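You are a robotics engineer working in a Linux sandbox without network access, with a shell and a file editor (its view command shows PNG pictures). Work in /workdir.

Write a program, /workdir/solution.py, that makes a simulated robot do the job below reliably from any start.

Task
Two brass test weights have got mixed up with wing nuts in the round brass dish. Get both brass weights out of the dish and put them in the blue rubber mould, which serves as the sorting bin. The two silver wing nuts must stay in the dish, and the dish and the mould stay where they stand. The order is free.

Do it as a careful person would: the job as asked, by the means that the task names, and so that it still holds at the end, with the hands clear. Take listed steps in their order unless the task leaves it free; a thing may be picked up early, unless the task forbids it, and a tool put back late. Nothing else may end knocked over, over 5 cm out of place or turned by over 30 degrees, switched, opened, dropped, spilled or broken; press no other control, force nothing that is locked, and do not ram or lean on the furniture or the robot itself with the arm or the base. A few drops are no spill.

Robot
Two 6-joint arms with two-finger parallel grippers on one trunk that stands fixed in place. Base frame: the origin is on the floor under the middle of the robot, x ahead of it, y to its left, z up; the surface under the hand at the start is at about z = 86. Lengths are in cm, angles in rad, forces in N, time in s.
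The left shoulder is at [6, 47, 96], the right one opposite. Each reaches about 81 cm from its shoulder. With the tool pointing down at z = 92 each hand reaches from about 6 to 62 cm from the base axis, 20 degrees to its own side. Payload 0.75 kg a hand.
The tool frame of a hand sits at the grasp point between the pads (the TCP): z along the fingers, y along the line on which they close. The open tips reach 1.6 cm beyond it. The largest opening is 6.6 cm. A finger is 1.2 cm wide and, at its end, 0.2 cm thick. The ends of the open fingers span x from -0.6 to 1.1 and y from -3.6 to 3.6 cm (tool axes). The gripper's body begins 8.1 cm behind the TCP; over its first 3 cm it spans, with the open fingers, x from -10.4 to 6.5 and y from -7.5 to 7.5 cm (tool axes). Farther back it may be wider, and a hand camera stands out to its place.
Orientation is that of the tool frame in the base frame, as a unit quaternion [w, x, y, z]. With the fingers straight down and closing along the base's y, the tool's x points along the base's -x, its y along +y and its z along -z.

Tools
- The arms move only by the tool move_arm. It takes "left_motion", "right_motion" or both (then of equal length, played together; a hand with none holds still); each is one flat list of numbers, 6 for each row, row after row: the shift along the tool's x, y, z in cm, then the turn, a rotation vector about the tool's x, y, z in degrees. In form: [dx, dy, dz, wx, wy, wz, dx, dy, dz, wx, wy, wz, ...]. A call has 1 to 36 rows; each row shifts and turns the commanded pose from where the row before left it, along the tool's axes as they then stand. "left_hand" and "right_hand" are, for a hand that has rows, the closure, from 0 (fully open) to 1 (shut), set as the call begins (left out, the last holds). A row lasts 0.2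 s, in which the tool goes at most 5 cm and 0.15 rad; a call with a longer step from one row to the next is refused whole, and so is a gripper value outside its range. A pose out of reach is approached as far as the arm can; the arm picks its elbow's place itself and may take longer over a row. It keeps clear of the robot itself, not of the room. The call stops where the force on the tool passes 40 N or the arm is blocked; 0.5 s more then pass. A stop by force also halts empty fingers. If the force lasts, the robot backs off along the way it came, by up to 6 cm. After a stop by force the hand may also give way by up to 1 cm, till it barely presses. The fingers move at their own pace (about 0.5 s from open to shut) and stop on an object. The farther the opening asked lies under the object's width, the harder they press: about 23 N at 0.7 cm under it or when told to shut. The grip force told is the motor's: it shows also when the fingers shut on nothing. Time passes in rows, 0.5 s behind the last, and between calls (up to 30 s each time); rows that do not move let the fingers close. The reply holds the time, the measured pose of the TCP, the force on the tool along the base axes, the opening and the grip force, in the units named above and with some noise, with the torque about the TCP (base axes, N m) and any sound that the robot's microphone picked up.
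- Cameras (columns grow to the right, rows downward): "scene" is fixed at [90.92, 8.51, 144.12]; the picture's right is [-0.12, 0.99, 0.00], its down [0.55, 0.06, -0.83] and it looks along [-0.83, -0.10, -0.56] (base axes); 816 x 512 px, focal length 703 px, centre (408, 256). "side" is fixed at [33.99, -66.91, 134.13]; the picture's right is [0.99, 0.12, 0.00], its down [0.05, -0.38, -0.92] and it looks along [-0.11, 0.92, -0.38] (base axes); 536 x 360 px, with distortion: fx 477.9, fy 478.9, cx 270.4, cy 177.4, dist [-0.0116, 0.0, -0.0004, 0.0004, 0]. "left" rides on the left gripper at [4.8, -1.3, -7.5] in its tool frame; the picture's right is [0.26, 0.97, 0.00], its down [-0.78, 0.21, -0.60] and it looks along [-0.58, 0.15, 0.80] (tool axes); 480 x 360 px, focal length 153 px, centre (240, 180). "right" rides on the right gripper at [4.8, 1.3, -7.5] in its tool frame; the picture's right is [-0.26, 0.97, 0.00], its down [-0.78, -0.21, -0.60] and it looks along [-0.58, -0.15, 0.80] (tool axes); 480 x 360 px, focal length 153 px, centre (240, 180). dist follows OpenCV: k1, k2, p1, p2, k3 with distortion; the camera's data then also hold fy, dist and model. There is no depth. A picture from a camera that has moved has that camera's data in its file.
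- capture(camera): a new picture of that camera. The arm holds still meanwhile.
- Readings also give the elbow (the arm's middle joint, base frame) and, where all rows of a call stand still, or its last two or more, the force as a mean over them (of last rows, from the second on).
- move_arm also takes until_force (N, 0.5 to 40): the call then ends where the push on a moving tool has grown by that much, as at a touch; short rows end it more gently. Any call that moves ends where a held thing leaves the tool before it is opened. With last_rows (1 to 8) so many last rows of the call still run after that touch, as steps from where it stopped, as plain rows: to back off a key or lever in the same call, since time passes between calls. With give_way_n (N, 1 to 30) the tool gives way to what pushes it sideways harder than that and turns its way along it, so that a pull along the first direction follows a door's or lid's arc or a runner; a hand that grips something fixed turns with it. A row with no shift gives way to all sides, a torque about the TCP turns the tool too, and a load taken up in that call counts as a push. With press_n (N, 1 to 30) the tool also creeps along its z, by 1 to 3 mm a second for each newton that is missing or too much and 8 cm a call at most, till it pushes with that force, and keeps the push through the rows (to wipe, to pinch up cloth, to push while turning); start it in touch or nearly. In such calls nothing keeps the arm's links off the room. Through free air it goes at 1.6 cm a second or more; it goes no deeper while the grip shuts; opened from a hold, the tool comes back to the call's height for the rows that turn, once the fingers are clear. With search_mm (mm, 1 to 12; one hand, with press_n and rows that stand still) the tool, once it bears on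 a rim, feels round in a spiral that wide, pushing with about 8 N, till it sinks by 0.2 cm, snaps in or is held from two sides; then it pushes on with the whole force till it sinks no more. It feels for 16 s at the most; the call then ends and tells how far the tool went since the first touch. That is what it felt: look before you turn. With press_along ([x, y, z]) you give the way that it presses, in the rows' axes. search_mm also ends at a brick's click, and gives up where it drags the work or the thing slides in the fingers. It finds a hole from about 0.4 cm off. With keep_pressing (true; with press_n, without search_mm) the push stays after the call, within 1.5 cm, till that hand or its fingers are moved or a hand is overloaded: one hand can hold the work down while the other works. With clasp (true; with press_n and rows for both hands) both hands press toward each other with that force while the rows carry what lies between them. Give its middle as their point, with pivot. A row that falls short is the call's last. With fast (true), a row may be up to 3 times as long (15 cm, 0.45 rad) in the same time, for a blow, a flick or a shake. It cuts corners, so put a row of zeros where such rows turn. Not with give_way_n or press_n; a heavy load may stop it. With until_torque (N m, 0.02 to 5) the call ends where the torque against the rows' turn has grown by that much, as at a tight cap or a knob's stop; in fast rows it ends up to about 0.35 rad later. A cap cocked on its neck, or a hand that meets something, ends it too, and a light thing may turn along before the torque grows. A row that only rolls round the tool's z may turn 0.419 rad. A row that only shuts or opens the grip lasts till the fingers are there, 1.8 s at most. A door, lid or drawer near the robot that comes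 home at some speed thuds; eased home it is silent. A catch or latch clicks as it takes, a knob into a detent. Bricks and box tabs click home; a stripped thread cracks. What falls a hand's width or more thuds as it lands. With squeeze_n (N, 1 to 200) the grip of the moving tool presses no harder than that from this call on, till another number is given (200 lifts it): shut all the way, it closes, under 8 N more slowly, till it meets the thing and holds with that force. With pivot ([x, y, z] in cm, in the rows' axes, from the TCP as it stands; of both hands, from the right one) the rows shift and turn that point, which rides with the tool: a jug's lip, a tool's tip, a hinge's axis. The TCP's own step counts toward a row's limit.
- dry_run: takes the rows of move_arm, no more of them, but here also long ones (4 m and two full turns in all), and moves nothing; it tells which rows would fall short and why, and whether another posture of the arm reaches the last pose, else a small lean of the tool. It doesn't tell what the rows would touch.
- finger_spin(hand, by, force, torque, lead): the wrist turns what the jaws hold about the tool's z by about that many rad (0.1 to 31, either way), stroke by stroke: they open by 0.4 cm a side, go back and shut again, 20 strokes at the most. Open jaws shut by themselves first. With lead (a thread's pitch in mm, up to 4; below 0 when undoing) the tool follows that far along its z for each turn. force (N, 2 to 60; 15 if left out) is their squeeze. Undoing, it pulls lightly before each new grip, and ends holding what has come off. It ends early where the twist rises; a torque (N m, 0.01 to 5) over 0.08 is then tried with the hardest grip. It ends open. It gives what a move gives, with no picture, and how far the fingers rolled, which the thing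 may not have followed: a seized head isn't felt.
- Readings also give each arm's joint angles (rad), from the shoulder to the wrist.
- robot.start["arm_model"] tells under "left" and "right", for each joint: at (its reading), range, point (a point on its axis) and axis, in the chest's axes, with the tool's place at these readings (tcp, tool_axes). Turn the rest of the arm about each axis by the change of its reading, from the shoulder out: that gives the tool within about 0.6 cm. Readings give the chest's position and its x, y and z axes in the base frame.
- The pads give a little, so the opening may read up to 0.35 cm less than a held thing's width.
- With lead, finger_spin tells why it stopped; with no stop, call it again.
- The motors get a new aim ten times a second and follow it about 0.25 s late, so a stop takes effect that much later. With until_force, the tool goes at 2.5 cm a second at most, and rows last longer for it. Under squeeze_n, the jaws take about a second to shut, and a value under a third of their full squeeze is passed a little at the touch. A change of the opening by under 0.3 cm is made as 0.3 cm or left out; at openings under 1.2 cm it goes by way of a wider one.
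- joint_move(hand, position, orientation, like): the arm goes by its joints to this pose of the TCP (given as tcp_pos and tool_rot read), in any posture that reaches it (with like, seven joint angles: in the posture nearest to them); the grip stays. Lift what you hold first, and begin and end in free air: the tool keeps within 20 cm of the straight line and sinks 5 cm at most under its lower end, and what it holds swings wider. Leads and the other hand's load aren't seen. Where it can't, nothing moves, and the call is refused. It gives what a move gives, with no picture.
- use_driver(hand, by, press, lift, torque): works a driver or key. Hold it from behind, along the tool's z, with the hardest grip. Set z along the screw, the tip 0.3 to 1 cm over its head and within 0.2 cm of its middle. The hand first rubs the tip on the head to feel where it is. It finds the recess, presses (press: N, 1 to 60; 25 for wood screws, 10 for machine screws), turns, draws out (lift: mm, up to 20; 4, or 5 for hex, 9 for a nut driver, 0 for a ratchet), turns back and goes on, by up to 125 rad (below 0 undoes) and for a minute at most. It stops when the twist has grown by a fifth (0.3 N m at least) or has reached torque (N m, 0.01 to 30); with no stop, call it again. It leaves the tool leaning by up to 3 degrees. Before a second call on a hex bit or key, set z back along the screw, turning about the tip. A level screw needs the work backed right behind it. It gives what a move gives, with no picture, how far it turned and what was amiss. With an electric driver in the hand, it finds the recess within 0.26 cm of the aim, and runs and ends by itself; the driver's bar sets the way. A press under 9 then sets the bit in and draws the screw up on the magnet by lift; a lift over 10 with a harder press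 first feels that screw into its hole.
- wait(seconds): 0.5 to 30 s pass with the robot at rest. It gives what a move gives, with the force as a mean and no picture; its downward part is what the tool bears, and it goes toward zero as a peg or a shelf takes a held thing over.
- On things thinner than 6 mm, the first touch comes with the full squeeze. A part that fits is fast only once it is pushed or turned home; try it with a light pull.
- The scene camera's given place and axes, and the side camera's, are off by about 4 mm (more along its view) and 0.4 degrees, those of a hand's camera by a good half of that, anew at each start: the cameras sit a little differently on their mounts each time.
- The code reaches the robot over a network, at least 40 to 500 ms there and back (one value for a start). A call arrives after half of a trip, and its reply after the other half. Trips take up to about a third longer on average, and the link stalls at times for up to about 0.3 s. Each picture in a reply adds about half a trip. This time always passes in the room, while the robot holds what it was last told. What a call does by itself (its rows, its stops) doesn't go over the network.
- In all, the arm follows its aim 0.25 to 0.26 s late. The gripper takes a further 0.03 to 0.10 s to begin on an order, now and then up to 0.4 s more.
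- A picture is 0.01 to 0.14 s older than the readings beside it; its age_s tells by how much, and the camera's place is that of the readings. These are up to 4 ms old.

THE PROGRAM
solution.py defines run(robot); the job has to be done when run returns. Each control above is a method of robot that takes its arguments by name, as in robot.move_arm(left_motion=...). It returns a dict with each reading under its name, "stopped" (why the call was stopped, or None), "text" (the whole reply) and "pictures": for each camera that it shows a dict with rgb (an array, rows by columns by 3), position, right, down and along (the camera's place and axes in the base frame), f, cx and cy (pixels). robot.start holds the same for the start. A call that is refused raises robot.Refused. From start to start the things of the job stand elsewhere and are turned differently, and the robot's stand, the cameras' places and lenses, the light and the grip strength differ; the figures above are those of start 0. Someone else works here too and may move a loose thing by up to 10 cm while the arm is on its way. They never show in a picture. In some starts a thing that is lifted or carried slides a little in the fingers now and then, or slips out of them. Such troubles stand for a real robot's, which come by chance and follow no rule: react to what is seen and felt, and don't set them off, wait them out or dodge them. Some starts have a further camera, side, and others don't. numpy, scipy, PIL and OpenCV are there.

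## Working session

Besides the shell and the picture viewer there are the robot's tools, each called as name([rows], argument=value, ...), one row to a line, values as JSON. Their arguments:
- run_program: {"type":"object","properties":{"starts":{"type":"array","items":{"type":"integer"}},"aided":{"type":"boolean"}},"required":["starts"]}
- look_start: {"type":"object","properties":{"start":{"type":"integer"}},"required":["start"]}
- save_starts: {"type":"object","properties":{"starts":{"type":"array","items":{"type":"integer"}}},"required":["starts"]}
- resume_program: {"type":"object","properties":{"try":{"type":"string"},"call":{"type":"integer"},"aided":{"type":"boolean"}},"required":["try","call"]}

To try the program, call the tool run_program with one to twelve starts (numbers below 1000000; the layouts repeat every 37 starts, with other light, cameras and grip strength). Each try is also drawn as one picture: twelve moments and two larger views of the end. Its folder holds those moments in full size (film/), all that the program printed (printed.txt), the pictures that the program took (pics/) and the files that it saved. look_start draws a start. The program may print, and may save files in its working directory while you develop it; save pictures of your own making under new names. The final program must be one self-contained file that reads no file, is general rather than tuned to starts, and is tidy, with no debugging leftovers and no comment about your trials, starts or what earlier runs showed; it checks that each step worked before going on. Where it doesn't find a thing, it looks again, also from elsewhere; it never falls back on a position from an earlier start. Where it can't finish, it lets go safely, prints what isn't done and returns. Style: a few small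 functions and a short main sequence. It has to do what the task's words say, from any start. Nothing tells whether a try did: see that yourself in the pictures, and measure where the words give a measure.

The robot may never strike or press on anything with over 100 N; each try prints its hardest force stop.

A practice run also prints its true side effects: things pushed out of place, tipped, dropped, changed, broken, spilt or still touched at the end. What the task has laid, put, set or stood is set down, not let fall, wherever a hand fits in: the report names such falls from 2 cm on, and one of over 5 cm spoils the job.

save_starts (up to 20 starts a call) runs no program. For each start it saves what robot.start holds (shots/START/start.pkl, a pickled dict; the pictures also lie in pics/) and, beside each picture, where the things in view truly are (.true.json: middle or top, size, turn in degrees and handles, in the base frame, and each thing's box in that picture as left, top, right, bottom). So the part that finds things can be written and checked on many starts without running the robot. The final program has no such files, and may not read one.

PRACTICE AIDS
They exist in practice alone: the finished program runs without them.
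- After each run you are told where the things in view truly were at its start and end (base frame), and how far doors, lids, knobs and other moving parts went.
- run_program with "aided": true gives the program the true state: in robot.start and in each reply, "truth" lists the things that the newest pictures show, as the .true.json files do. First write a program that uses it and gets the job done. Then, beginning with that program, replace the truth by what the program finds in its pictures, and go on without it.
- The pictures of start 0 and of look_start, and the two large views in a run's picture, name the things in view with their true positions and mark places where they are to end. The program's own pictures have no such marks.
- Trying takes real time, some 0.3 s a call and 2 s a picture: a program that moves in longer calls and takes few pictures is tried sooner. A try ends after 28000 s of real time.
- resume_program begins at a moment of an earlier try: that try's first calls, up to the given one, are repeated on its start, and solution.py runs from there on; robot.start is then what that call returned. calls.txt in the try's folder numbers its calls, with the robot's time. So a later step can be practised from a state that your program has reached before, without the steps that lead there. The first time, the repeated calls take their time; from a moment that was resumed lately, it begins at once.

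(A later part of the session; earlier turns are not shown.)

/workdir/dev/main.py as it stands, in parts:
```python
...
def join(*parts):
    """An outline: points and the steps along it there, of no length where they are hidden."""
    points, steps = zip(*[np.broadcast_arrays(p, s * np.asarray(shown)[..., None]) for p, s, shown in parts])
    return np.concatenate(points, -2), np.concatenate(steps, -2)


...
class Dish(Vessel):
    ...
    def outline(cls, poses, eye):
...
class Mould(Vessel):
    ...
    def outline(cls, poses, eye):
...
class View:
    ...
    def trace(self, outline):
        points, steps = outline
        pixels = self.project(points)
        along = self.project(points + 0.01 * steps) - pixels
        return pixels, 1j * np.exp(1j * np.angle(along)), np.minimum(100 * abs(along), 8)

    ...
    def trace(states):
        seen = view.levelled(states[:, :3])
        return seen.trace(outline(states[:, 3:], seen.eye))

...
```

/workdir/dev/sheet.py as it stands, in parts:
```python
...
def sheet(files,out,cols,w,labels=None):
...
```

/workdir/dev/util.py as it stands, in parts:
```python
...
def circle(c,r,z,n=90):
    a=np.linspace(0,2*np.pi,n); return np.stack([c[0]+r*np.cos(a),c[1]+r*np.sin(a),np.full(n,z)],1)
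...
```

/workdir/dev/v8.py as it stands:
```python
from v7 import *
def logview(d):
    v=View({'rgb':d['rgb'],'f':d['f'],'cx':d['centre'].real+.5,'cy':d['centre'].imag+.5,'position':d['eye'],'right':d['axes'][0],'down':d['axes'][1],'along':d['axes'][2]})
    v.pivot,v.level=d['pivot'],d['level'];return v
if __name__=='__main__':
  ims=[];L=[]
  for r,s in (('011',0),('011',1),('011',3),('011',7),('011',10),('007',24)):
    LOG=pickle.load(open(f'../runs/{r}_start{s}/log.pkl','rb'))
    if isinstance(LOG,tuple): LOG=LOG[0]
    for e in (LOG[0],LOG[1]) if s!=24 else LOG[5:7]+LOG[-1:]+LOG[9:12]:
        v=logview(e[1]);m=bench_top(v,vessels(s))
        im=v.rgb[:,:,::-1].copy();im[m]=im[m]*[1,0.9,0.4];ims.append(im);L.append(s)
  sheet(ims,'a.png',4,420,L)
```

```bash
cd /workdir; grep -n -B9 -A3 SETBACK runs/013_start0/dbg.txt | cut -c1-210; echo ======; grep -n -B6 -A14 SETBACK runs/013_start3/dbg.txt | cut -c1-330; echo =====;  grep -n -B8 -A1 SETBACK runs/013_start10/dbg.txt | cut -c1-210
```

```text
81-    set down left at None cost 1.2: [-42.  25.] [ 1.2   0.32  0.5  -1.3 ] gap 0.72 tall 0.0 stretch 41.4 pos [38.58 13.85 89.38]
82-    at +6.5: [38.66 13.88 95.67] stretch 43.51 t 79.7
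83-      mould [37.62 15.3  -0.01] level -0.26 [1.9 2.7] score 0.90
84-      track large by [ 0.03 -0.1  -0.07] axis [ 0.03 -0.07  1.  ] score 0.93
85-    hold [0.35 0.03 1.29] [-0.49  0.01 -0.87] width 2.51
86-    set down left at None cost 1.3: [-40.  26.] [ 1.2   0.32  0.43 -1.27] gap 0.72 tall 0.0 stretch 39.9 pos [37.99 14.33 89.45]
87-      err [ 0.01 -0.04  0.06]
88-    at +3.0: [38.   14.29 92.51] stretch 40.83 t 81.7
89-      mould [37.46 15.74  0.  ] level -0.13 [2.2 3.7] score 0.66
90:SETBACK the mould is no longer where it was
91-      dish [39.87 -6.58] level -0.12 [-0.2 -0.2] score 1.11
92-      mould [37.63 15.05  0.02] level -0.12 [-0.3  0.1] score 0.84
93-    set down left at None cost 1.3: [-39.  26.] [ 1.2   0.32  0.72 -1.24] gap 0.72 tall 0.0 stretch 40.1 pos [38.28 14.1  89.45]
======
34-left_ft_torque: [-0.03, -0.03, 0.02]
35-left_gripper_width: 6.59
36-left_gripper_force: 0.0
37-left_joint angles: [0.653, -0.44, 0.0, 1.936, 0.009, 1.642, -0.009]
38-left_elbow: [0.11, 51.49, 125.69]
39-right_tcp_pos: 
40:SETBACK the weight slipped out
41-      dish [ 48.63 -14.63] level 0.14 [0.3 0. ] score 1.09
42-      mould [31.96  8.29  1.92] level 0.19 [-0.1  0.2] score 0.93
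43-  inspect dish [ 48.63 -14.63  86.4 ] right 0.0 missing ['large', 'small']
44-      dish [ 48.81 -13.89] level -0.33 [1.1 2.8] score 1.07
45-      weights [0.91, 0.51, 0.85, 0.71] large [ 46.36 -16.4   87.64] [-0. -0.  1.]
46-      weights [0.85, 0.71] small [ 51.19 -11.68  87.45] [-0. -0.  1.]
47-TRIP large [ 46.36 -16.4   87.64] [-0. -0.  1.]
48-    trip left to None cost 55.3: [-10.  53.] [0.82 0.55 0.75] gap -1.12 tall 0.0 stretch 59.1 pos [ 46.05 -15.65  89.91] -> [-91.  42.] [ 1.2   0.71 -0.47 -2.32] gap 0.68 tall 0.0 stretch 51.1 pos [31.94  6.25 91.06]
49-    trip right to None cost 4.0: [ 9. -3.] [1.44 1.31 0.67] gap 0.63 tall 0.0 stretch 53.5 pos [ 46.88 -15.87  89.14] -> [-43.  10.] [ 1.2   0.34 -0.49 -2.13] gap 0.66 tall 0.0 stretch 58.4 pos [32.    6.37 89.98]
50-    ROUTE right None [55.3, 4.0]
51-      err [ 0.05 -0.    0.02]
52-    at +6.5: [ 46.93 -15.87  95.66] stretch 55.50 t 43.0
53-      dish [ 48.67 -14.29] level -0.03 [-0.7  3.7] score 1.14
54-      track large by [ 0.13  0.19 -0.1 ] axis [-0.01 -0.    1.  ] score 0.74
--
74-left_ft_torque: [-0.04, -0.05, -0.01]
75-left_gripper_width: 6.59
76-left_gripper_force: 0.0
77-left_joint angles: [0.653, -0.44, 0.0, 1.936, 0.009, 1.642, -0.009]
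78-left_elbow: [0.11, 51.49, 125.69]
79-right_tcp_pos:
80:SETBACK the weight slipped out
81-      dish [ 48.6 -14.6] level 0.15 [0.3 0. ] score 1.09
82-      mould [31.96  8.29  1.92] level 0.19 [-0.1  0.2] score 0.93
83-  inspect dish [ 48.6 -14.6  86.4] right 0.0 missing ['large', 'small']
84-      dish [ 48.8  -13.91] level -0.31 [0.9 3. ] score 1.06
85-      weights [0.92, 0.5, 0.85, 0.72] large [ 46.42 -16.36  87.64] [-0. -0.  1.]
86-      weights [0.85, 0.72] small [ 51.18 -11.72  87.45] [-0. -0.  1.]
87-TRIP large [ 46.42 -16.36  87.64] [-0. -0.  1.]
88-    trip left to None cost 54.3: [-10.  52.] [0.8  0.55 0.75] gap -1.06 tall 0.0 stretch 59.3 pos [ 46.11 -15.62  89.92] -> [-90.  40.] [ 1.2   0.55 -0.46 -2.28] gap 0.67 tall 0.0 stretch 50.8 pos [31.89  6.27 90.94]
89-    trip right to None cost 4.1: [ 9. -2.] [1.44 1.34 0.68] gap 0.66 tall 0.0 stretch 53.2 pos [ 46.94 -15.83  89.13] -> [-32.  11.] [ 1.2   0.3   0.03 -1.9 ] gap 0.56 tall 0.0 stretch 58.0 pos [32.46  6.7  89.93]
90-    ROUTE right None [54.3, 4.1]
91-      err [0.04 0.06 0.02]
92-    at +6.5: [ 46.98 -15.77  95.65] stretch 55.40 t 70.3
93-      dish [ 48.67 -14.21] level -0.03 [-0.3  3.7] score 1.13
94-      track large by [ 0.13  0.15 -0.1 ] axis [-0. -0.  1.] score 0.74
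=====
61-    ROUTE left None [3.7, 10.8]
62-      err [-0.09 -0.08 -0.14]
63-    at +6.5: [39.54  0.62 94.83] stretch 56.28 t 72.5
64-      track small by [ 0.12  0.03 -0.48] axis [-0. -0.  1.] score 0.93
65-    trip left to None cost 3.9: [-55.  22.] [1.66 1.17 0.45] gap 0.70 tall 0.0 stretch 54.5 pos [39.73  0.7  88.1 ] -> [-40.  25.] [ 1.2   0.74 -1.3  -1.13] gap 0.63 tall 0.0 stretch 57.6 pos [53.18  5.63 89
66-      err [-0.04 -0.1  -0.1 ]
67-    at +3.0: [39.69  0.6  91.  ] stretch 55.21 t 74.9
68-      track small by [-0.4  -0.67  0.33] axis [-0. -0.  1.] score 0.10
69:SETBACK the small weight is no longer where it was
70-      dish [62.29 -5.67] level 0.46 [0.4 0.1] score 1.13
--
102-      mould [57.6   5.78  2.97] level 0.29 [-4.   6.1] score 0.97
103-      track small by [-0.02  0.01  0.12] axis [0.02 0.01 1.  ] score 0.82
104-    miss [-0.02 -0.04  0.02]
105-    gripped 2.1 span 2.16 held [0.22 0.05 1.34] [-0.43  0.01 -0.9 ]
106-    set down left at None cost 4.4: [-38.  29.] [ 1.2   1.07 -1.2  -1.36] gap 0.53 tall 0.0 stretch 58.4 pos [56.3   4.82 89.97]
107-      err [-0.09 -0.04 -0.23]
108-    at +6.5: [54.85  5.79 96.24] stretch 58.39 t 129.2
109-      mould [58.98  7.79  2.13] level 0.25 [-4.2  6.4] score 0.42
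110:SETBACK the mould is no longer where it was
111-      dish [62.27 -5.66] level 0.48 [0.4 0.2] score 1.13
```

```bash
cd /workdir; tail -n 52 runs/013_start7/dbg.txt | cut -c1-160
```

```text
    hold [ 0.85 -0.07  1.6 ] [-0.53  0.02 -0.85] width 2.08
    release at [62.75  0.37 89.38] [-0.25 -0.16  0.95] fall 1.55
  inspect mould [62.32 -0.53 86.5 ] right 0.0 missing ['large', 'small']
      mould [62.87 -0.65  0.19] level 0.04 [-1.5 -0.1] score 1.03
      weights [0.88, 0.62, 0.62, 0.49] large [60.55 -0.45 87.75] [-0. -0.  1.]
      weights [0.3, 0.42] small [65.16  1.35 87.6 ] [ 0.93  0.34 -0.11]
      weights [-0.14, -0.09] small [50.29  1.36 87.1 ] [-0.77 -0.63  0.02]
  inspect mould [62.87 -0.65 86.5 ] left 0.0 missing ['small']
      mould [62.58  0.    0.21] level 0.43 [ 1.1 -0.1] score 1.06
      weights [0.31, 0.35] small [64.89  0.28 87.6 ] [ 0.94 -0.33  0.09]
      weights [-0.1, -0.04] small [49.88  3.49 87.1 ] [-0.77 -0.64 -0.02]
  inspect dish [ 63.62 -20.57  86.4 ] right 0.0 missing ['small']
      dish [ 63.76 -20.39] level -0.37 [ 0.4 -0.4] score 1.12
      weights [0.28, 0.26] small [ 60.69 -16.49  87.45] [ 0. -0.  1.]
  inspect mould [62.58  0.   86.5 ] left 0.0 missing ['small']
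      mould [62.56  0.08  0.21] level 0.55 [ 1.8 -0. ] score 1.08
      weights [0.35, 0.34] small [59.44 -2.9  87.54] [-0. -0.  1.]
      weights [-0.05, -0.02] small [50.04  1.23 87.1 ] [ 0.75 -0.66 -0.03]
      weights [0.52, 0.36] small [47.69 25.37 87.05] [-0.  0.  1.]
      weights [0.59, 0.63] small [46.17  5.1  87.1 ] [-0.09 -1.    0.  ]
  inspect None [46.17  5.1  87.1 ] left 0.0 missing ['small']
      mould [62.94  0.36  0.17] level 0.65 [ 2.  -0.8] score 1.02
      weights [0.1, 0.24] small [47.47 18.93 87.1 ] [-0.1  -0.99 -0.04]
  inspect mould [62.94  0.36 86.5 ] left 0.9 missing ['small']
      mould [62.87  0.28  0.21] level 0.66 [ 1.  -0.4] score 1.12
      weights [0.11, 0.13] small [62.89 -1.77 87.6 ] [ 0.92 -0.38  0.03]
      weights [-0.03, -0.02] small [ 64.04 -12.47  87.1 ] [-0.79  0.61  0.04]
  inspect dish [ 63.76 -20.39  86.4 ] right 0.9 missing ['small']
      dish [ 63.73 -20.48] level -0.43 [-0.4  0.3] score 1.11
      weights [0.32, 0.33] small [ 67.78 -22.12  87.51] [0.16 0.99 0.02]
  inspect mould [62.87  0.28 86.5 ] left 0.9 missing ['small']
      mould [62.8   0.26  0.22] level 0.67 [ 0.7 -0.3] score 1.11
      weights [0.21, 0.17] small [63.06  1.38 87.55] [ 0. -0.  1.]
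      weights [0.07, 0.03] small [ 63.66 -12.33  87.04] [-0.  0.  1.]
      weights [0.48, 0.43] small [49.13 19.42 87.06] [-0.  0.  1.]
      weights [0.6, 0.65] small [46.17  5.11 87.1 ] [-0.09 -1.    0.01]
  inspect None [46.17  5.11 87.1 ] left 0.9 missing ['small']
      mould [63.26  0.66  0.2 ] level 0.71 [ 1.1 -1.4] score 1.05
      weights [0.4, 0.26] small [48.01 18.33 87.05] [ 0. -0.  1.]
  inspect mould [63.26  0.66 86.5 ] left -0.9 missing ['small']
      mould [62.78 -0.59  3.34] level 0.40 [ 2.8 -1.1] score 1.13
      weights [0.0, 0.04] small [59.12 -3.73 87.61] [0.94 0.33 0.02]
  inspect dish [ 63.73 -20.48  86.4 ] right -0.9 missing ['small']
      dish [ 63.63 -20.55] level -0.44 [ 0.2 -1.2] score 1.05
      weights [0.21, 0.2] small [ 64.33 -15.95  87.45] [-0. -0.  1.]
  inspect mould [62.78 -0.59 86.5 ] right -0.9 missing ['small']
      mould [62.87 -0.49  0.18] level -0.32 [ 0.4 -1. ] score 0.94
      weights [0.31, 0.48] small [64.44  1.63 87.6 ] [ 0.96  0.25 -0.09]
      weights [0.48, 0.42] small [49.13 19.81 87.04] [-0. -0.  1.]
      weights [0.6, 0.65] small [46.17  5.11 87.1 ] [-0.09 -1.    0.01]
  inspect None [46.17  5.11 87.1 ] left -0.9 missing ['small']
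      mould [62.69  0.19  0.2 ] level 0.37 [ 2.9 -0.7] score 1.09
```

```bash
cd /workdir; grep -A1 STOP runs/013_start3/dbg.txt | cut -c1-300; grep -B12 -m1 STOP runs/013_start3/dbg.txt | cut -c1-200; cat > dev/v9.py <<'E'
from v8 import *
def draw(v,outl,im,k=1,col=(0,0,255)):
    px,n,l=v.trace(outl)
    for p,w in zip(px.ravel(),l.ravel()):
        if w>0 and abs(p)<3000: cv2.circle(im,(int((p.real+.5)*k),int((p.imag+.5)*k)),1,col,-1)
def show(run,idx,k=1.0):
    LOG=pickle.load(open(f'/workdir/runs/{run}/log.pkl','rb'))[0];ims=[]
    for i in idx:
        e=LOG[i];v=logview(e[1]);im=cv2.resize(v.rgb[:,:,::-1],None,fx=k,fy=k,interpolation=cv2.INTER_CUBIC)
        for kind,p in zip((Dish,Mould),e[5]):
            if kind.name==e[0]: draw(v,kind.outline(p[None],v.eye),im,k)
        ims.append(im)
    return ims
def nlooks(run,line):
    return None
if __name__=='__main__':
    ims=[];L=[]
    for a in sys.argv[2:]:
        run,idx=a.split(':');idx=[int(i) for i in idx.split(',')]
        ims+=show(run,idx,1.3);L+=[f'{run} {i}' for i in idx]
    sheet(ims,'/workdir/dev/a.png',int(sys.argv[1]),620,L)
E
python3 - <<'E'
import pickle,numpy as np
for s in (0,7,10):
    LOG=pickle.load(open(f'/workdir/runs/013_start{s}/log.pkl','rb'))[0]
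    print(s,' '.join(f'{i}:{e[0][0]}{e[2][0]}{e[3][0][2]:.0f}' for i,e in enumerate(LOG)))
E
```

```text
    STOP 53.5858889411888 clock: 25.3
left_tcp_pos: [23.84, 33.14, 107.96]
--
    STOP 53.577308936760375 clock: 52.1
left_tcp_pos: [23.84, 33.15, 107.96]
      dish [ 48.66 -14.31] level -0.17 [-0.4  3.2] score 1.02
      track large by [-0.02  0.01  0.07] axis [-0.01  0.    1.  ] score 1.02
      err [-0.05  0.02 -0.06]
    at +1.0: [ 46.7  -16.07  90.05] stretch 51.93 t 19.8
      dish [ 48.64 -14.28] level -0.23 [-0.2  3.4] score 0.99
      track large by [-0.07 -0.04  0.03] axis [-0.01  0.    1.  ] score 0.99
      err [ 0.04  0.03 -0.08]
    at +0.0: [ 46.71 -16.07  89.06] stretch 51.66 t 21.0
      dish [ 48.63 -14.23] level -0.22 [0.1 3.5] score 1.04
      track large by [ 0.08  0.01 -0.14] axis [-0.02 -0.01  1.  ] score 1.00
    miss [-0.02 -0.04  0.07]
    gripped 2.48 span 2.60 held [ 0.48 -0.    1.56] [ 0.    0.02 -1.  ]
    STOP 53.5858889411888 clock: 25.3
0 0:dr99 1:dr95 2:dr92 3:dr90 4:dr89 5:mr97 6:mr93 7:mr91 8:mr100 9:dl96 10:dl92 11:dl90 12:dl89 13:ml96 14:ml93 15:ml96 16:ml93 17:ml91 18:ml99
7 0:dr99 1:dr96 2:dr93 3:dr91 4:dr90 5:mr99 6:mr95 7:mr93 8:mr100 9:dr95 10:dr93 11:dr90 12:dr89 13:mr97 14:mr94 15:mr92 16:mr99 17:ml100 18:dr99 19:ml99 20:ml102 21:ml99 22:dr99 23:ml99 24:ml102 25:ml98 26:dr99 27:mr99 28:ml102
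10 0:dr99 1:dr95 2:dr91 3:dr89 4:dr89 5:mr95 6:mr92 7:mr90 8:mr101 9:ml95 10:ml91 11:ml102 12:ml101 13:dr99 14:ml95 15:ml92 16:ml90 17:ml89 18:ml96 19:ml95 20:ml93 21:ml90 22:ml99 23:dr96 24:dr93 25:dr91 26:dr90 27:mr98 28:mr94 29:mr92 30:mr100 31:ml99
```

```bash
cd /workdir; python3 dev/v9.py 3 013_start0:13,14,17 013_start7:16,17,27 013_start10:9,18,19
```

```text
(no output)
```

View /workdir/dev/a.png

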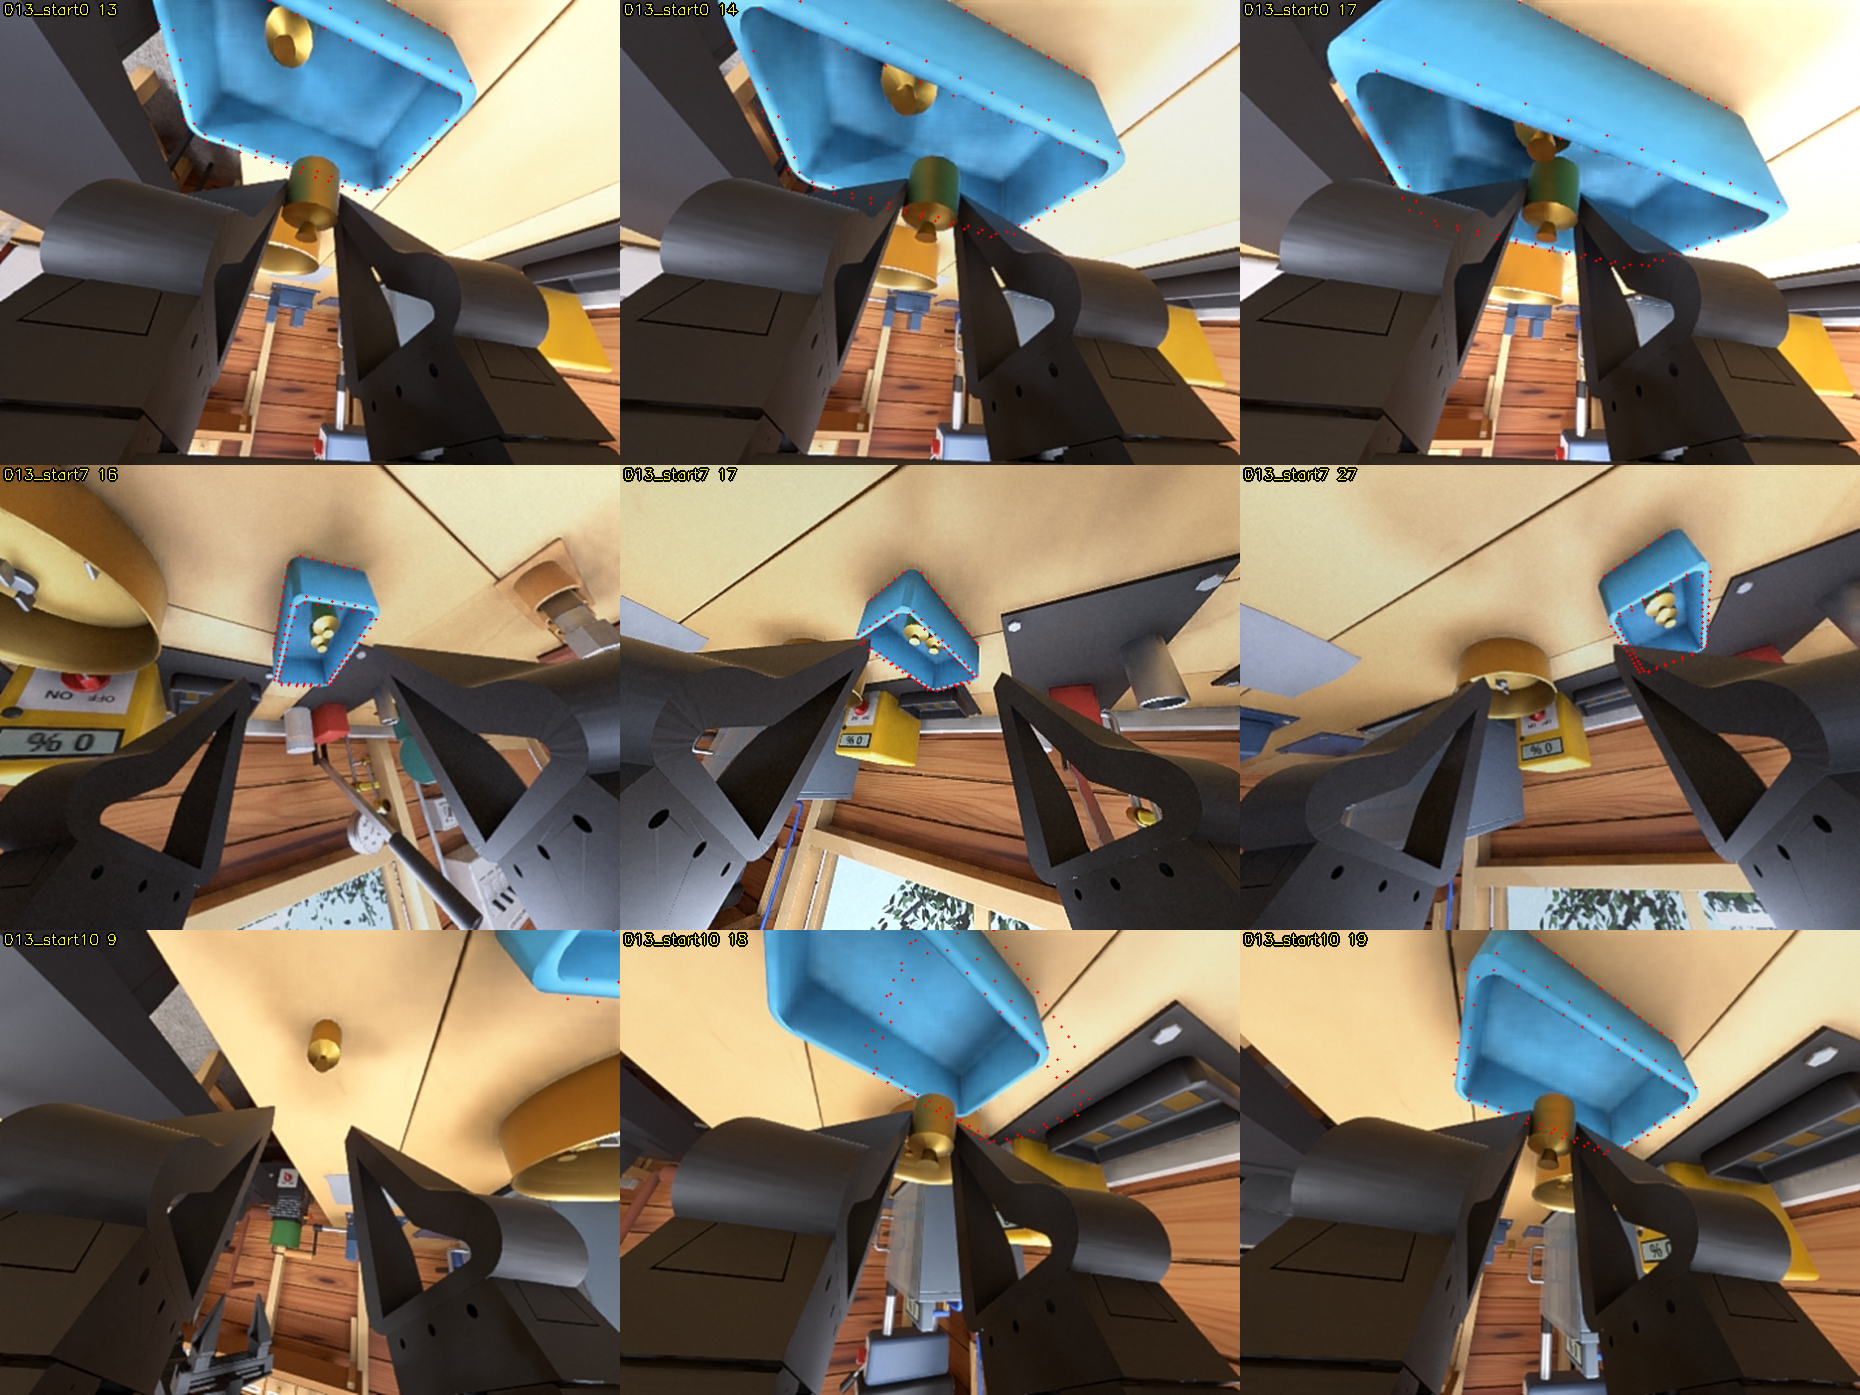

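```bash
cd /workdir; wc -l dev/main.py; sed -n 1,330p dev/main.py
```

```text
1063 dev/main.py
"""Sort the two brass weights out of the dish into the blue mould.

Things are found by laying their outlines on the edges in the pictures. Each hand picture also
levels the arm's own pose against the dish or the mould. Lengths are in cm, angles in rad.
"""
import copy
from contextlib import suppress
from dataclasses import dataclass

import cv2
import numpy as np
from scipy import ndimage
from scipy.spatial import cKDTree
from scipy.spatial.transform import Rotation
import pickle  # DBG
np.set_printoptions(precision=2, suppress=True, linewidth=200)  # DBG
LOG, MOVES, TEXT = [], [], []  # DBG
def dbg(*a): TEXT.append(' '.join(map(str, a)))  # DBG

UP = np.array([0.0, 0.0, 1.0])
BENCH, TALLEST, NUT_TOP = 86.0, 100.0, 88.1
WORK_MIDDLE, WORK_RADIUS = np.array([48.0, 0.0, BENCH]), 45.0
SIZES = {"large": (1.3, 2.5, 3.6), "small": (1.1, 2.1, 3.2)}  # radius, height of the body, whole height
VESSEL_MATCH, WEIGHT_MATCH = 0.7, 0.55

HANDS = ("left", "right")
HAND_LENGTH, FINGERTIP, FULL_OPENING = 20.0, 1.6, 6.6
EASY_STRETCH, FULL_STRETCH = 57.5, 59.5  # from the shoulder to the wrist
# How far each joint's command has to lead it against friction, turning down and up, and how far that may vary.
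LEADS = np.array([(-3, -28, -10, -3, -6, -3), (3, 5, 10, 2, 6, 2)]) / 1000
LEAD_RANGE = np.array([8, 18, 14, 8, 10, 8]) / 1000
# Sections through a finger: tool z, least and greatest x, inner and outer face beyond the opening.
FINGER = np.array([(FINGERTIP, -0.05, 0.85, 0.0, 0.2), (-3.4, -1.9, 1.95, 0.45, 2.3),
                   (-5.3, -2.7, 2.8, 0.65, 2.55), (-6.4, -2.5, 2.6, 0.7, 2.6)])
HOVER, HIGH = 6.5, TALLEST + 2.5
HOPELESS, ATTEMPTS = 90.0, 12


class Setback(Exception):
    """A step did not work out, so the robot has to look and plan again."""


# ---------------------------------------------------------------- geometry

def unit(v):
    return v / (np.linalg.norm(v, axis=-1, keepdims=True) + 1e-9)


def dot(a, b):
    return (a * b).sum(-1)


def vec(x, y, z):
    return np.stack(np.broadcast_arrays(x, y, z), -1).astype(float)


def turned(rot, points):
    return (rot @ points[..., None])[..., 0]


def apart(a, b):
    return np.linalg.norm(a[..., :2] - b[..., :2], axis=-1)


def heading(angle):
    return vec(np.cos(angle), np.sin(angle), 0)


def ring(count):
    return np.linspace(0, 2 * np.pi, count, endpoint=False)


def grid(*values):
    return np.stack(np.meshgrid(*values, indexing="ij"), -1).reshape(-1, len(values)).astype(float)


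def pairs(a, b):
    return np.c_[np.repeat(a, len(b), 0), np.tile(b.reshape(len(b), -1), (len(a), 1))]


def disc(middle, radius, step):
    offsets = grid(*[np.arange(-radius, radius + step, step)] * 2)
    return middle[:2] + offsets[np.linalg.norm(offsets, axis=1) <= radius]


def at_height(points, eye, z):
    """Where the lines of sight from the eye to the points pass the height z."""
    return points + (eye - points) * ((z - points[..., 2]) / (eye - points)[..., 2])[..., None]


def tool_rotation(yaw, pitch):
    """Fingers down, closing level, with their tips swung out by pitch toward yaw."""
    return Rotation.from_euler("ZY", vec(yaw, np.pi - pitch, 0)[..., :2]).as_matrix()


def turn_between(before, after):
    return Rotation.from_matrix(after @ before.T).as_rotvec()


def tilt_of(level):
    """A level is the error of a pose reading: height, tilt about x, tilt about y."""
    return Rotation.from_rotvec(vec(level[..., 1], level[..., 2], 0)).as_matrix()


# ---------------------------------------------------------------- shapes

def join(*parts):
    """An outline: points and the steps along it there, of no length where they are hidden."""
    points, steps = zip(*[np.broadcast_arrays(p, s * np.asarray(shown)[..., None]) for p, s, shown in parts])
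    return np.concatenate(points, -2), np.concatenate(steps, -2)


def finger_points(width, depths):
    x0, x1, inner, outer = (np.interp(-depths, -FINGER[:, 0], FINGER[:, i]) for i in range(1, 5))
    one = np.stack([vec(x, width / 2 + y, depths) for x in (x0, x1) for y in (inner, outer)])
    return np.stack([one, one * [1, -1, 1]])


FINGER_BACKS = finger_points(0, np.arange(FINGERTIP, -5.5, -0.4))[:, 1::2].reshape(-1, 3)
HAND_BODY = np.r_[grid((-2, 2), np.linspace(-7.5, 7.5, 7), [-7.8]), grid(np.linspace(-10.4, -4, 4), (-2.2, 2.2), [-8.5])]


class Vessel:
    """An open container with a rounded rectangle for its plan; the pose is x, y and, unless round, a turn."""

    def __init__(self, pose):
        self.pose, self.middle = pose, vec(*pose[:2], self.floor)
        self.axes = heading(pose[2:].sum() + np.array([0, np.pi / 2]))

    def outside(self, points):
        beyond = abs((points[..., :2] - self.pose[:2]) @ self.axes[:, :2].T) - self.half + self.corner
        return np.linalg.norm(np.maximum(beyond, 0), axis=-1) + np.minimum(beyond.max(-1), 0) - self.corner

    def contour(self, z, inset=0.0):
        out = heading(ring(40) + 0.01)[:, :2]
        return (np.sign(out) * (self.half - self.corner) + (self.corner - inset) * out) @ self.axes + vec(*self.pose[:2], z)

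    def hull(self):
        return np.r_[self.contour(BENCH), self.contour(self.rim)]


class Dish(Vessel):
    name, colour, turns = "dish", "brass", np.zeros((1, 0))
    half, corner, wall, floor, rim, floor_radius = np.array([6.8, 6.8]), 6.8, 0.15, 86.4, 91.6, 6.35

    @classmethod
    def outline(cls, poses, eye):
        out = heading(ring(48))
        around = np.cross(UP, out)
        middle = vec(poses[:, :1], poses[:, 1:2], cls.rim)
        floor = middle + cls.floor_radius * out + (cls.floor - cls.rim) * UP
        return join((middle + cls.corner * out, around, True),
                    (floor, around, apart(at_height(floor, eye, cls.rim), middle) < cls.corner - cls.wall))


class Mould(Vessel):
    name, colour, turns = "mould", "blue", ring(20) / 2
    half, corner, wall, floor, rim = np.array([6.5, 3.75]), 1.0, 0.5, 86.5, 91.0

    @classmethod
    def outline(cls, poses, eye):
        long, short = heading(poses[:, 2:]), heading(poses[:, 2:] + np.pi / 2)
        middle = vec(poses[:, :1], poses[:, 1:2], BENCH)
        parts = []
        for out, along, (reach, length) in ((short, long, cls.half[::-1]), (long, short, cls.half)):
            for side in (out, -out):
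                foot = middle + reach * side + np.arange(1 - length, length - 0.9)[:, None] * along
                top = foot + (cls.rim - BENCH) * UP
                parts += [(top, along, True), (top - cls.wall * side, along, True),
                          (foot, along, dot(side, eye - foot) > 0)]
        return join(*parts)


@dataclass(eq=False)
class Weight:
    """A cylinder with a knob; middle is that of the cylinder and axis points to the knob."""
    size: str
    middle: np.ndarray
    axis: np.ndarray
    score: float = 0.0

    @property
    def upright(self):
        return self.axis[2] > 0.7

    def moved(self, shift, rot=np.eye(3)):
        return Weight(self.size, turned(rot, self.middle) + shift, turned(rot, self.axis), self.score)

    def in_hand(self, pos, rot):
        return self.moved(-pos).moved(0, np.swapaxes(rot, -1, -2))

    def hull(self):
        radius, body, height = SIZES[self.size]
        axis = self.axis[..., None, :]
        across = unit(np.cross(axis, [0.5, 0.6, 0.7]))
        out = np.cos(ring(10))[:, None] * across + np.sin(ring(10))[:, None] * np.cross(axis, across)
        rings = [wide * out + (up - body / 2) * axis for wide, up in ((radius, 0), (radius, body), (0.5, height))]
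        return self.middle[..., None, :] + np.concatenate(rings, -2)

    def gap(self, points):
        radius, body, height = SIZES[self.size]
        along = (points - self.middle) @ self.axis
        out = np.sqrt(abs(dot(points - self.middle, points - self.middle) - along ** 2))
        return np.minimum(np.maximum(out - radius, abs(along) - body / 2), np.maximum(out - 0.5, abs(along) - height + body / 2))

    def outline(self, poses, eye):
        radius, body, height = SIZES[self.size]
        axis = unit(poses[:, None, 3:])
        foot = poses[:, None, :3] - body / 2 * axis
        across = unit(np.cross(axis, eye - foot))
        near = np.cross(across, axis)
        eye_out, eye_up = dot(near, eye - foot), dot(axis, eye - foot)
        cos, sin = np.cos(ring(20)), np.sin(ring(20))
        out = cos[:, None] * near + sin[:, None] * across
        around = np.cross(axis, out) * np.pi / 10
        side_shown, cone_shown = cos * eye_out > radius, 0.55 * cos * eye_out + eye_up > body
        knob_shown = (eye_up > body - 0.8 * eye_out) & ((cos > 0) | (eye_up > height))
        parts = [(foot + radius * out, radius * around, side_shown | (eye_up < 0)),
                 (foot + radius * out + body * axis, radius * around, side_shown | cone_shown),
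                 (foot + 0.5 * out + height * axis, 0.5 * around, knob_shown)]
        for start, rise, widening, count in ((0, body, 0, 6), (body, 0.45, 0.5 - radius, 3)):
            cosine = np.clip((radius + widening / rise * (eye_up - start)) / (eye_out + 1e-6), -1, 1)[..., None]
            for side in (across, -across):
                limb = cosine * near + np.sqrt(1 - cosine ** 2) * side
                step = (widening * limb + rise * axis) / count
                points = foot + radius * limb + start * axis + (np.arange(count)[:, None] + 0.5) * step
                parts.append((points, step, abs(cosine[..., 0]) < 0.8))
        return join(*parts)


# ---------------------------------------------------------------- seeing

class View:
    """A picture with its camera. Pixels are complex numbers, column + 1j * row."""

    def __init__(self, picture):
        rgb, self.f = picture["rgb"], picture["f"]
        self.centre = complex(picture["cx"] - 0.5, picture["cy"] - 0.5)
        if "dist" in picture:
            lens = np.array([[self.f, 0, picture["cx"]], [0, picture["fy"], picture["cy"]], [0, 0, 1]])
            ideal = np.array([lens[0], [0, self.f, picture["cy"]], lens[2]])
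            rgb = cv2.undistort(rgb, lens, np.array(picture["dist"], float), None, ideal)
        self.rgb = rgb
        self.eye = np.array(picture["position"], float)
        self.axes = np.array([picture["right"], picture["down"], picture["along"]], float)
        self.pivot, self.level, self.slack = self.eye, np.zeros(3), np.array([0.4, 0.007, 0.007])
        self.light = cv2.GaussianBlur(np.log(rgb.astype(np.float32) + 25), (0, 0), 0.8)
        slope = (cv2.Sobel(self.light, -1, 1, 0) + 1j * cv2.Sobel(self.light, -1, 0, 1)) / 8
        size = np.linalg.norm(slope, axis=-1)
        field = (slope ** 2).sum(-1) / (size + 1e-4) / (cv2.GaussianBlur(size, (0, 0), 3) + 0.02)
        self.field = np.dstack([field.real, field.imag]).astype(np.float32)  # edges, by their doubled angle
        self.clear, self.blurred = np.ones(size.shape, np.float32), {}
        smooth = cv2.GaussianBlur(rgb, (0, 0), 1).astype(np.float32) / 255
        hue, saturation, value = cv2.split(cv2.cvtColor(smooth, cv2.COLOR_RGB2HSV))
        red, _, blue = cv2.split(smooth)
        self.masks = {"blue": (abs(hue - 200) < 17) & (saturation > 0.35) & (value > 0.15),
                      "brass": (abs(hue - 42) < 16) & (saturation > 0.5) & (value > 0.1),
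                      "silver": blue > np.where(red < 0.75, 0.78, 1.02) * red}

    def levelled(self, level):
        turn = tilt_of(level) @ tilt_of(self.level).T
        view = copy.copy(self)
        view.level, view.pivot = level, self.pivot + (level - self.level)[..., :1] * UP
        view.eye = view.pivot + turn @ (self.eye - self.pivot)
        view.axes = self.axes @ np.swapaxes(turn, -1, -2)
        if level.ndim > 1:
            view.eye = view.eye[:, None]
        return view

    def without(self, mask, margin=2):
        view = copy.copy(self)
        view.clear = self.clear * (1 - cv2.dilate(np.float32(mask), np.ones((2 * margin + 1,) * 2)))
        view.blurred = {}
        return view

    def project(self, points):
        local = (points - self.eye) @ np.swapaxes(self.axes, -1, -2)
        return self.centre + self.f * (local[..., 0] + 1j * local[..., 1]) / np.maximum(local[..., 2], 1e-3)

    def cover(self, points):
        """The pixels that the convex hull of the points covers."""
        pixels = self.project(points.reshape(-1, 3))
        corners = np.clip(np.c_[pixels.real, pixels.imag], -3000, 3000).round().astype(np.int32)
        return cv2.fillConvexPoly(np.zeros_like(self.clear), cv2.convexHull(corners), 1) > 0

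    def sample(self, image, pixels):
        flat = pixels.reshape(len(pixels), -1)
        x, y = (np.clip(part, -9, 9999).astype(np.float32) for part in (flat.real, flat.imag))
        return cv2.remap(np.float32(image), x, y, cv2.INTER_LINEAR).reshape(pixels.shape + image.shape[2:])

    def shows(self, mask, points):
        return self.sample(mask * self.clear, self.project(points)) > 0.5

    def trace(self, outline):
        points, steps = outline
        pixels = self.project(points)
        along = self.project(points + 0.01 * steps) - pixels
        return pixels, 1j * np.exp(1j * np.angle(along)), np.minimum(100 * abs(along), 8)

    def edge(self, pixels, normals, blur):
        if blur not in self.blurred:
            field = self.field * self.clear[..., None]
            self.blurred[blur] = cv2.GaussianBlur(field, (0, 0), blur) * (1 + blur ** 2 / 2) ** 0.5
        field, doubled = self.sample(self.blurred[blur], pixels), normals ** 2
        return field[..., 0] * doubled.real + field[..., 1] * doubled.imag

    def match(self, outline, blur, least):
        """Mean edge strength along an outline, marked down where under the least share of it is in view."""
        pixels, normals, lengths = self.trace(outline)
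        seen = lengths * self.sample(self.clear, pixels)
        total = dot(np.minimum(self.edge(pixels, normals, blur), 1.2), seen)
        return total / np.maximum(seen.sum(-1), least * lengths.sum(-1) + 1)


def likely_poses(view, outline, poses, blur, spacing, least):
    parts = np.array_split(poses, len(poses) // 1000 + 1)
    values = np.concatenate([view.match(outline(part, view.eye), blur, least) for part in parts])
    found = []
    while len(found) < 16 and np.isfinite(values.max()):
        found.append(poses[values.argmax()])
        values[np.linalg.norm(poses - found[-1], axis=1) < spacing] = -np.inf
    return np.array(found)


def align(view, outline, guesses, spread, widest, least):
    """Pull each guess and the view's level onto the nearest edges; give the best level, pose and match."""
    def trace(states):
        seen = view.levelled(states[:, :3])
        return seen.trace(outline(states[:, 3:], seen.eye))
```

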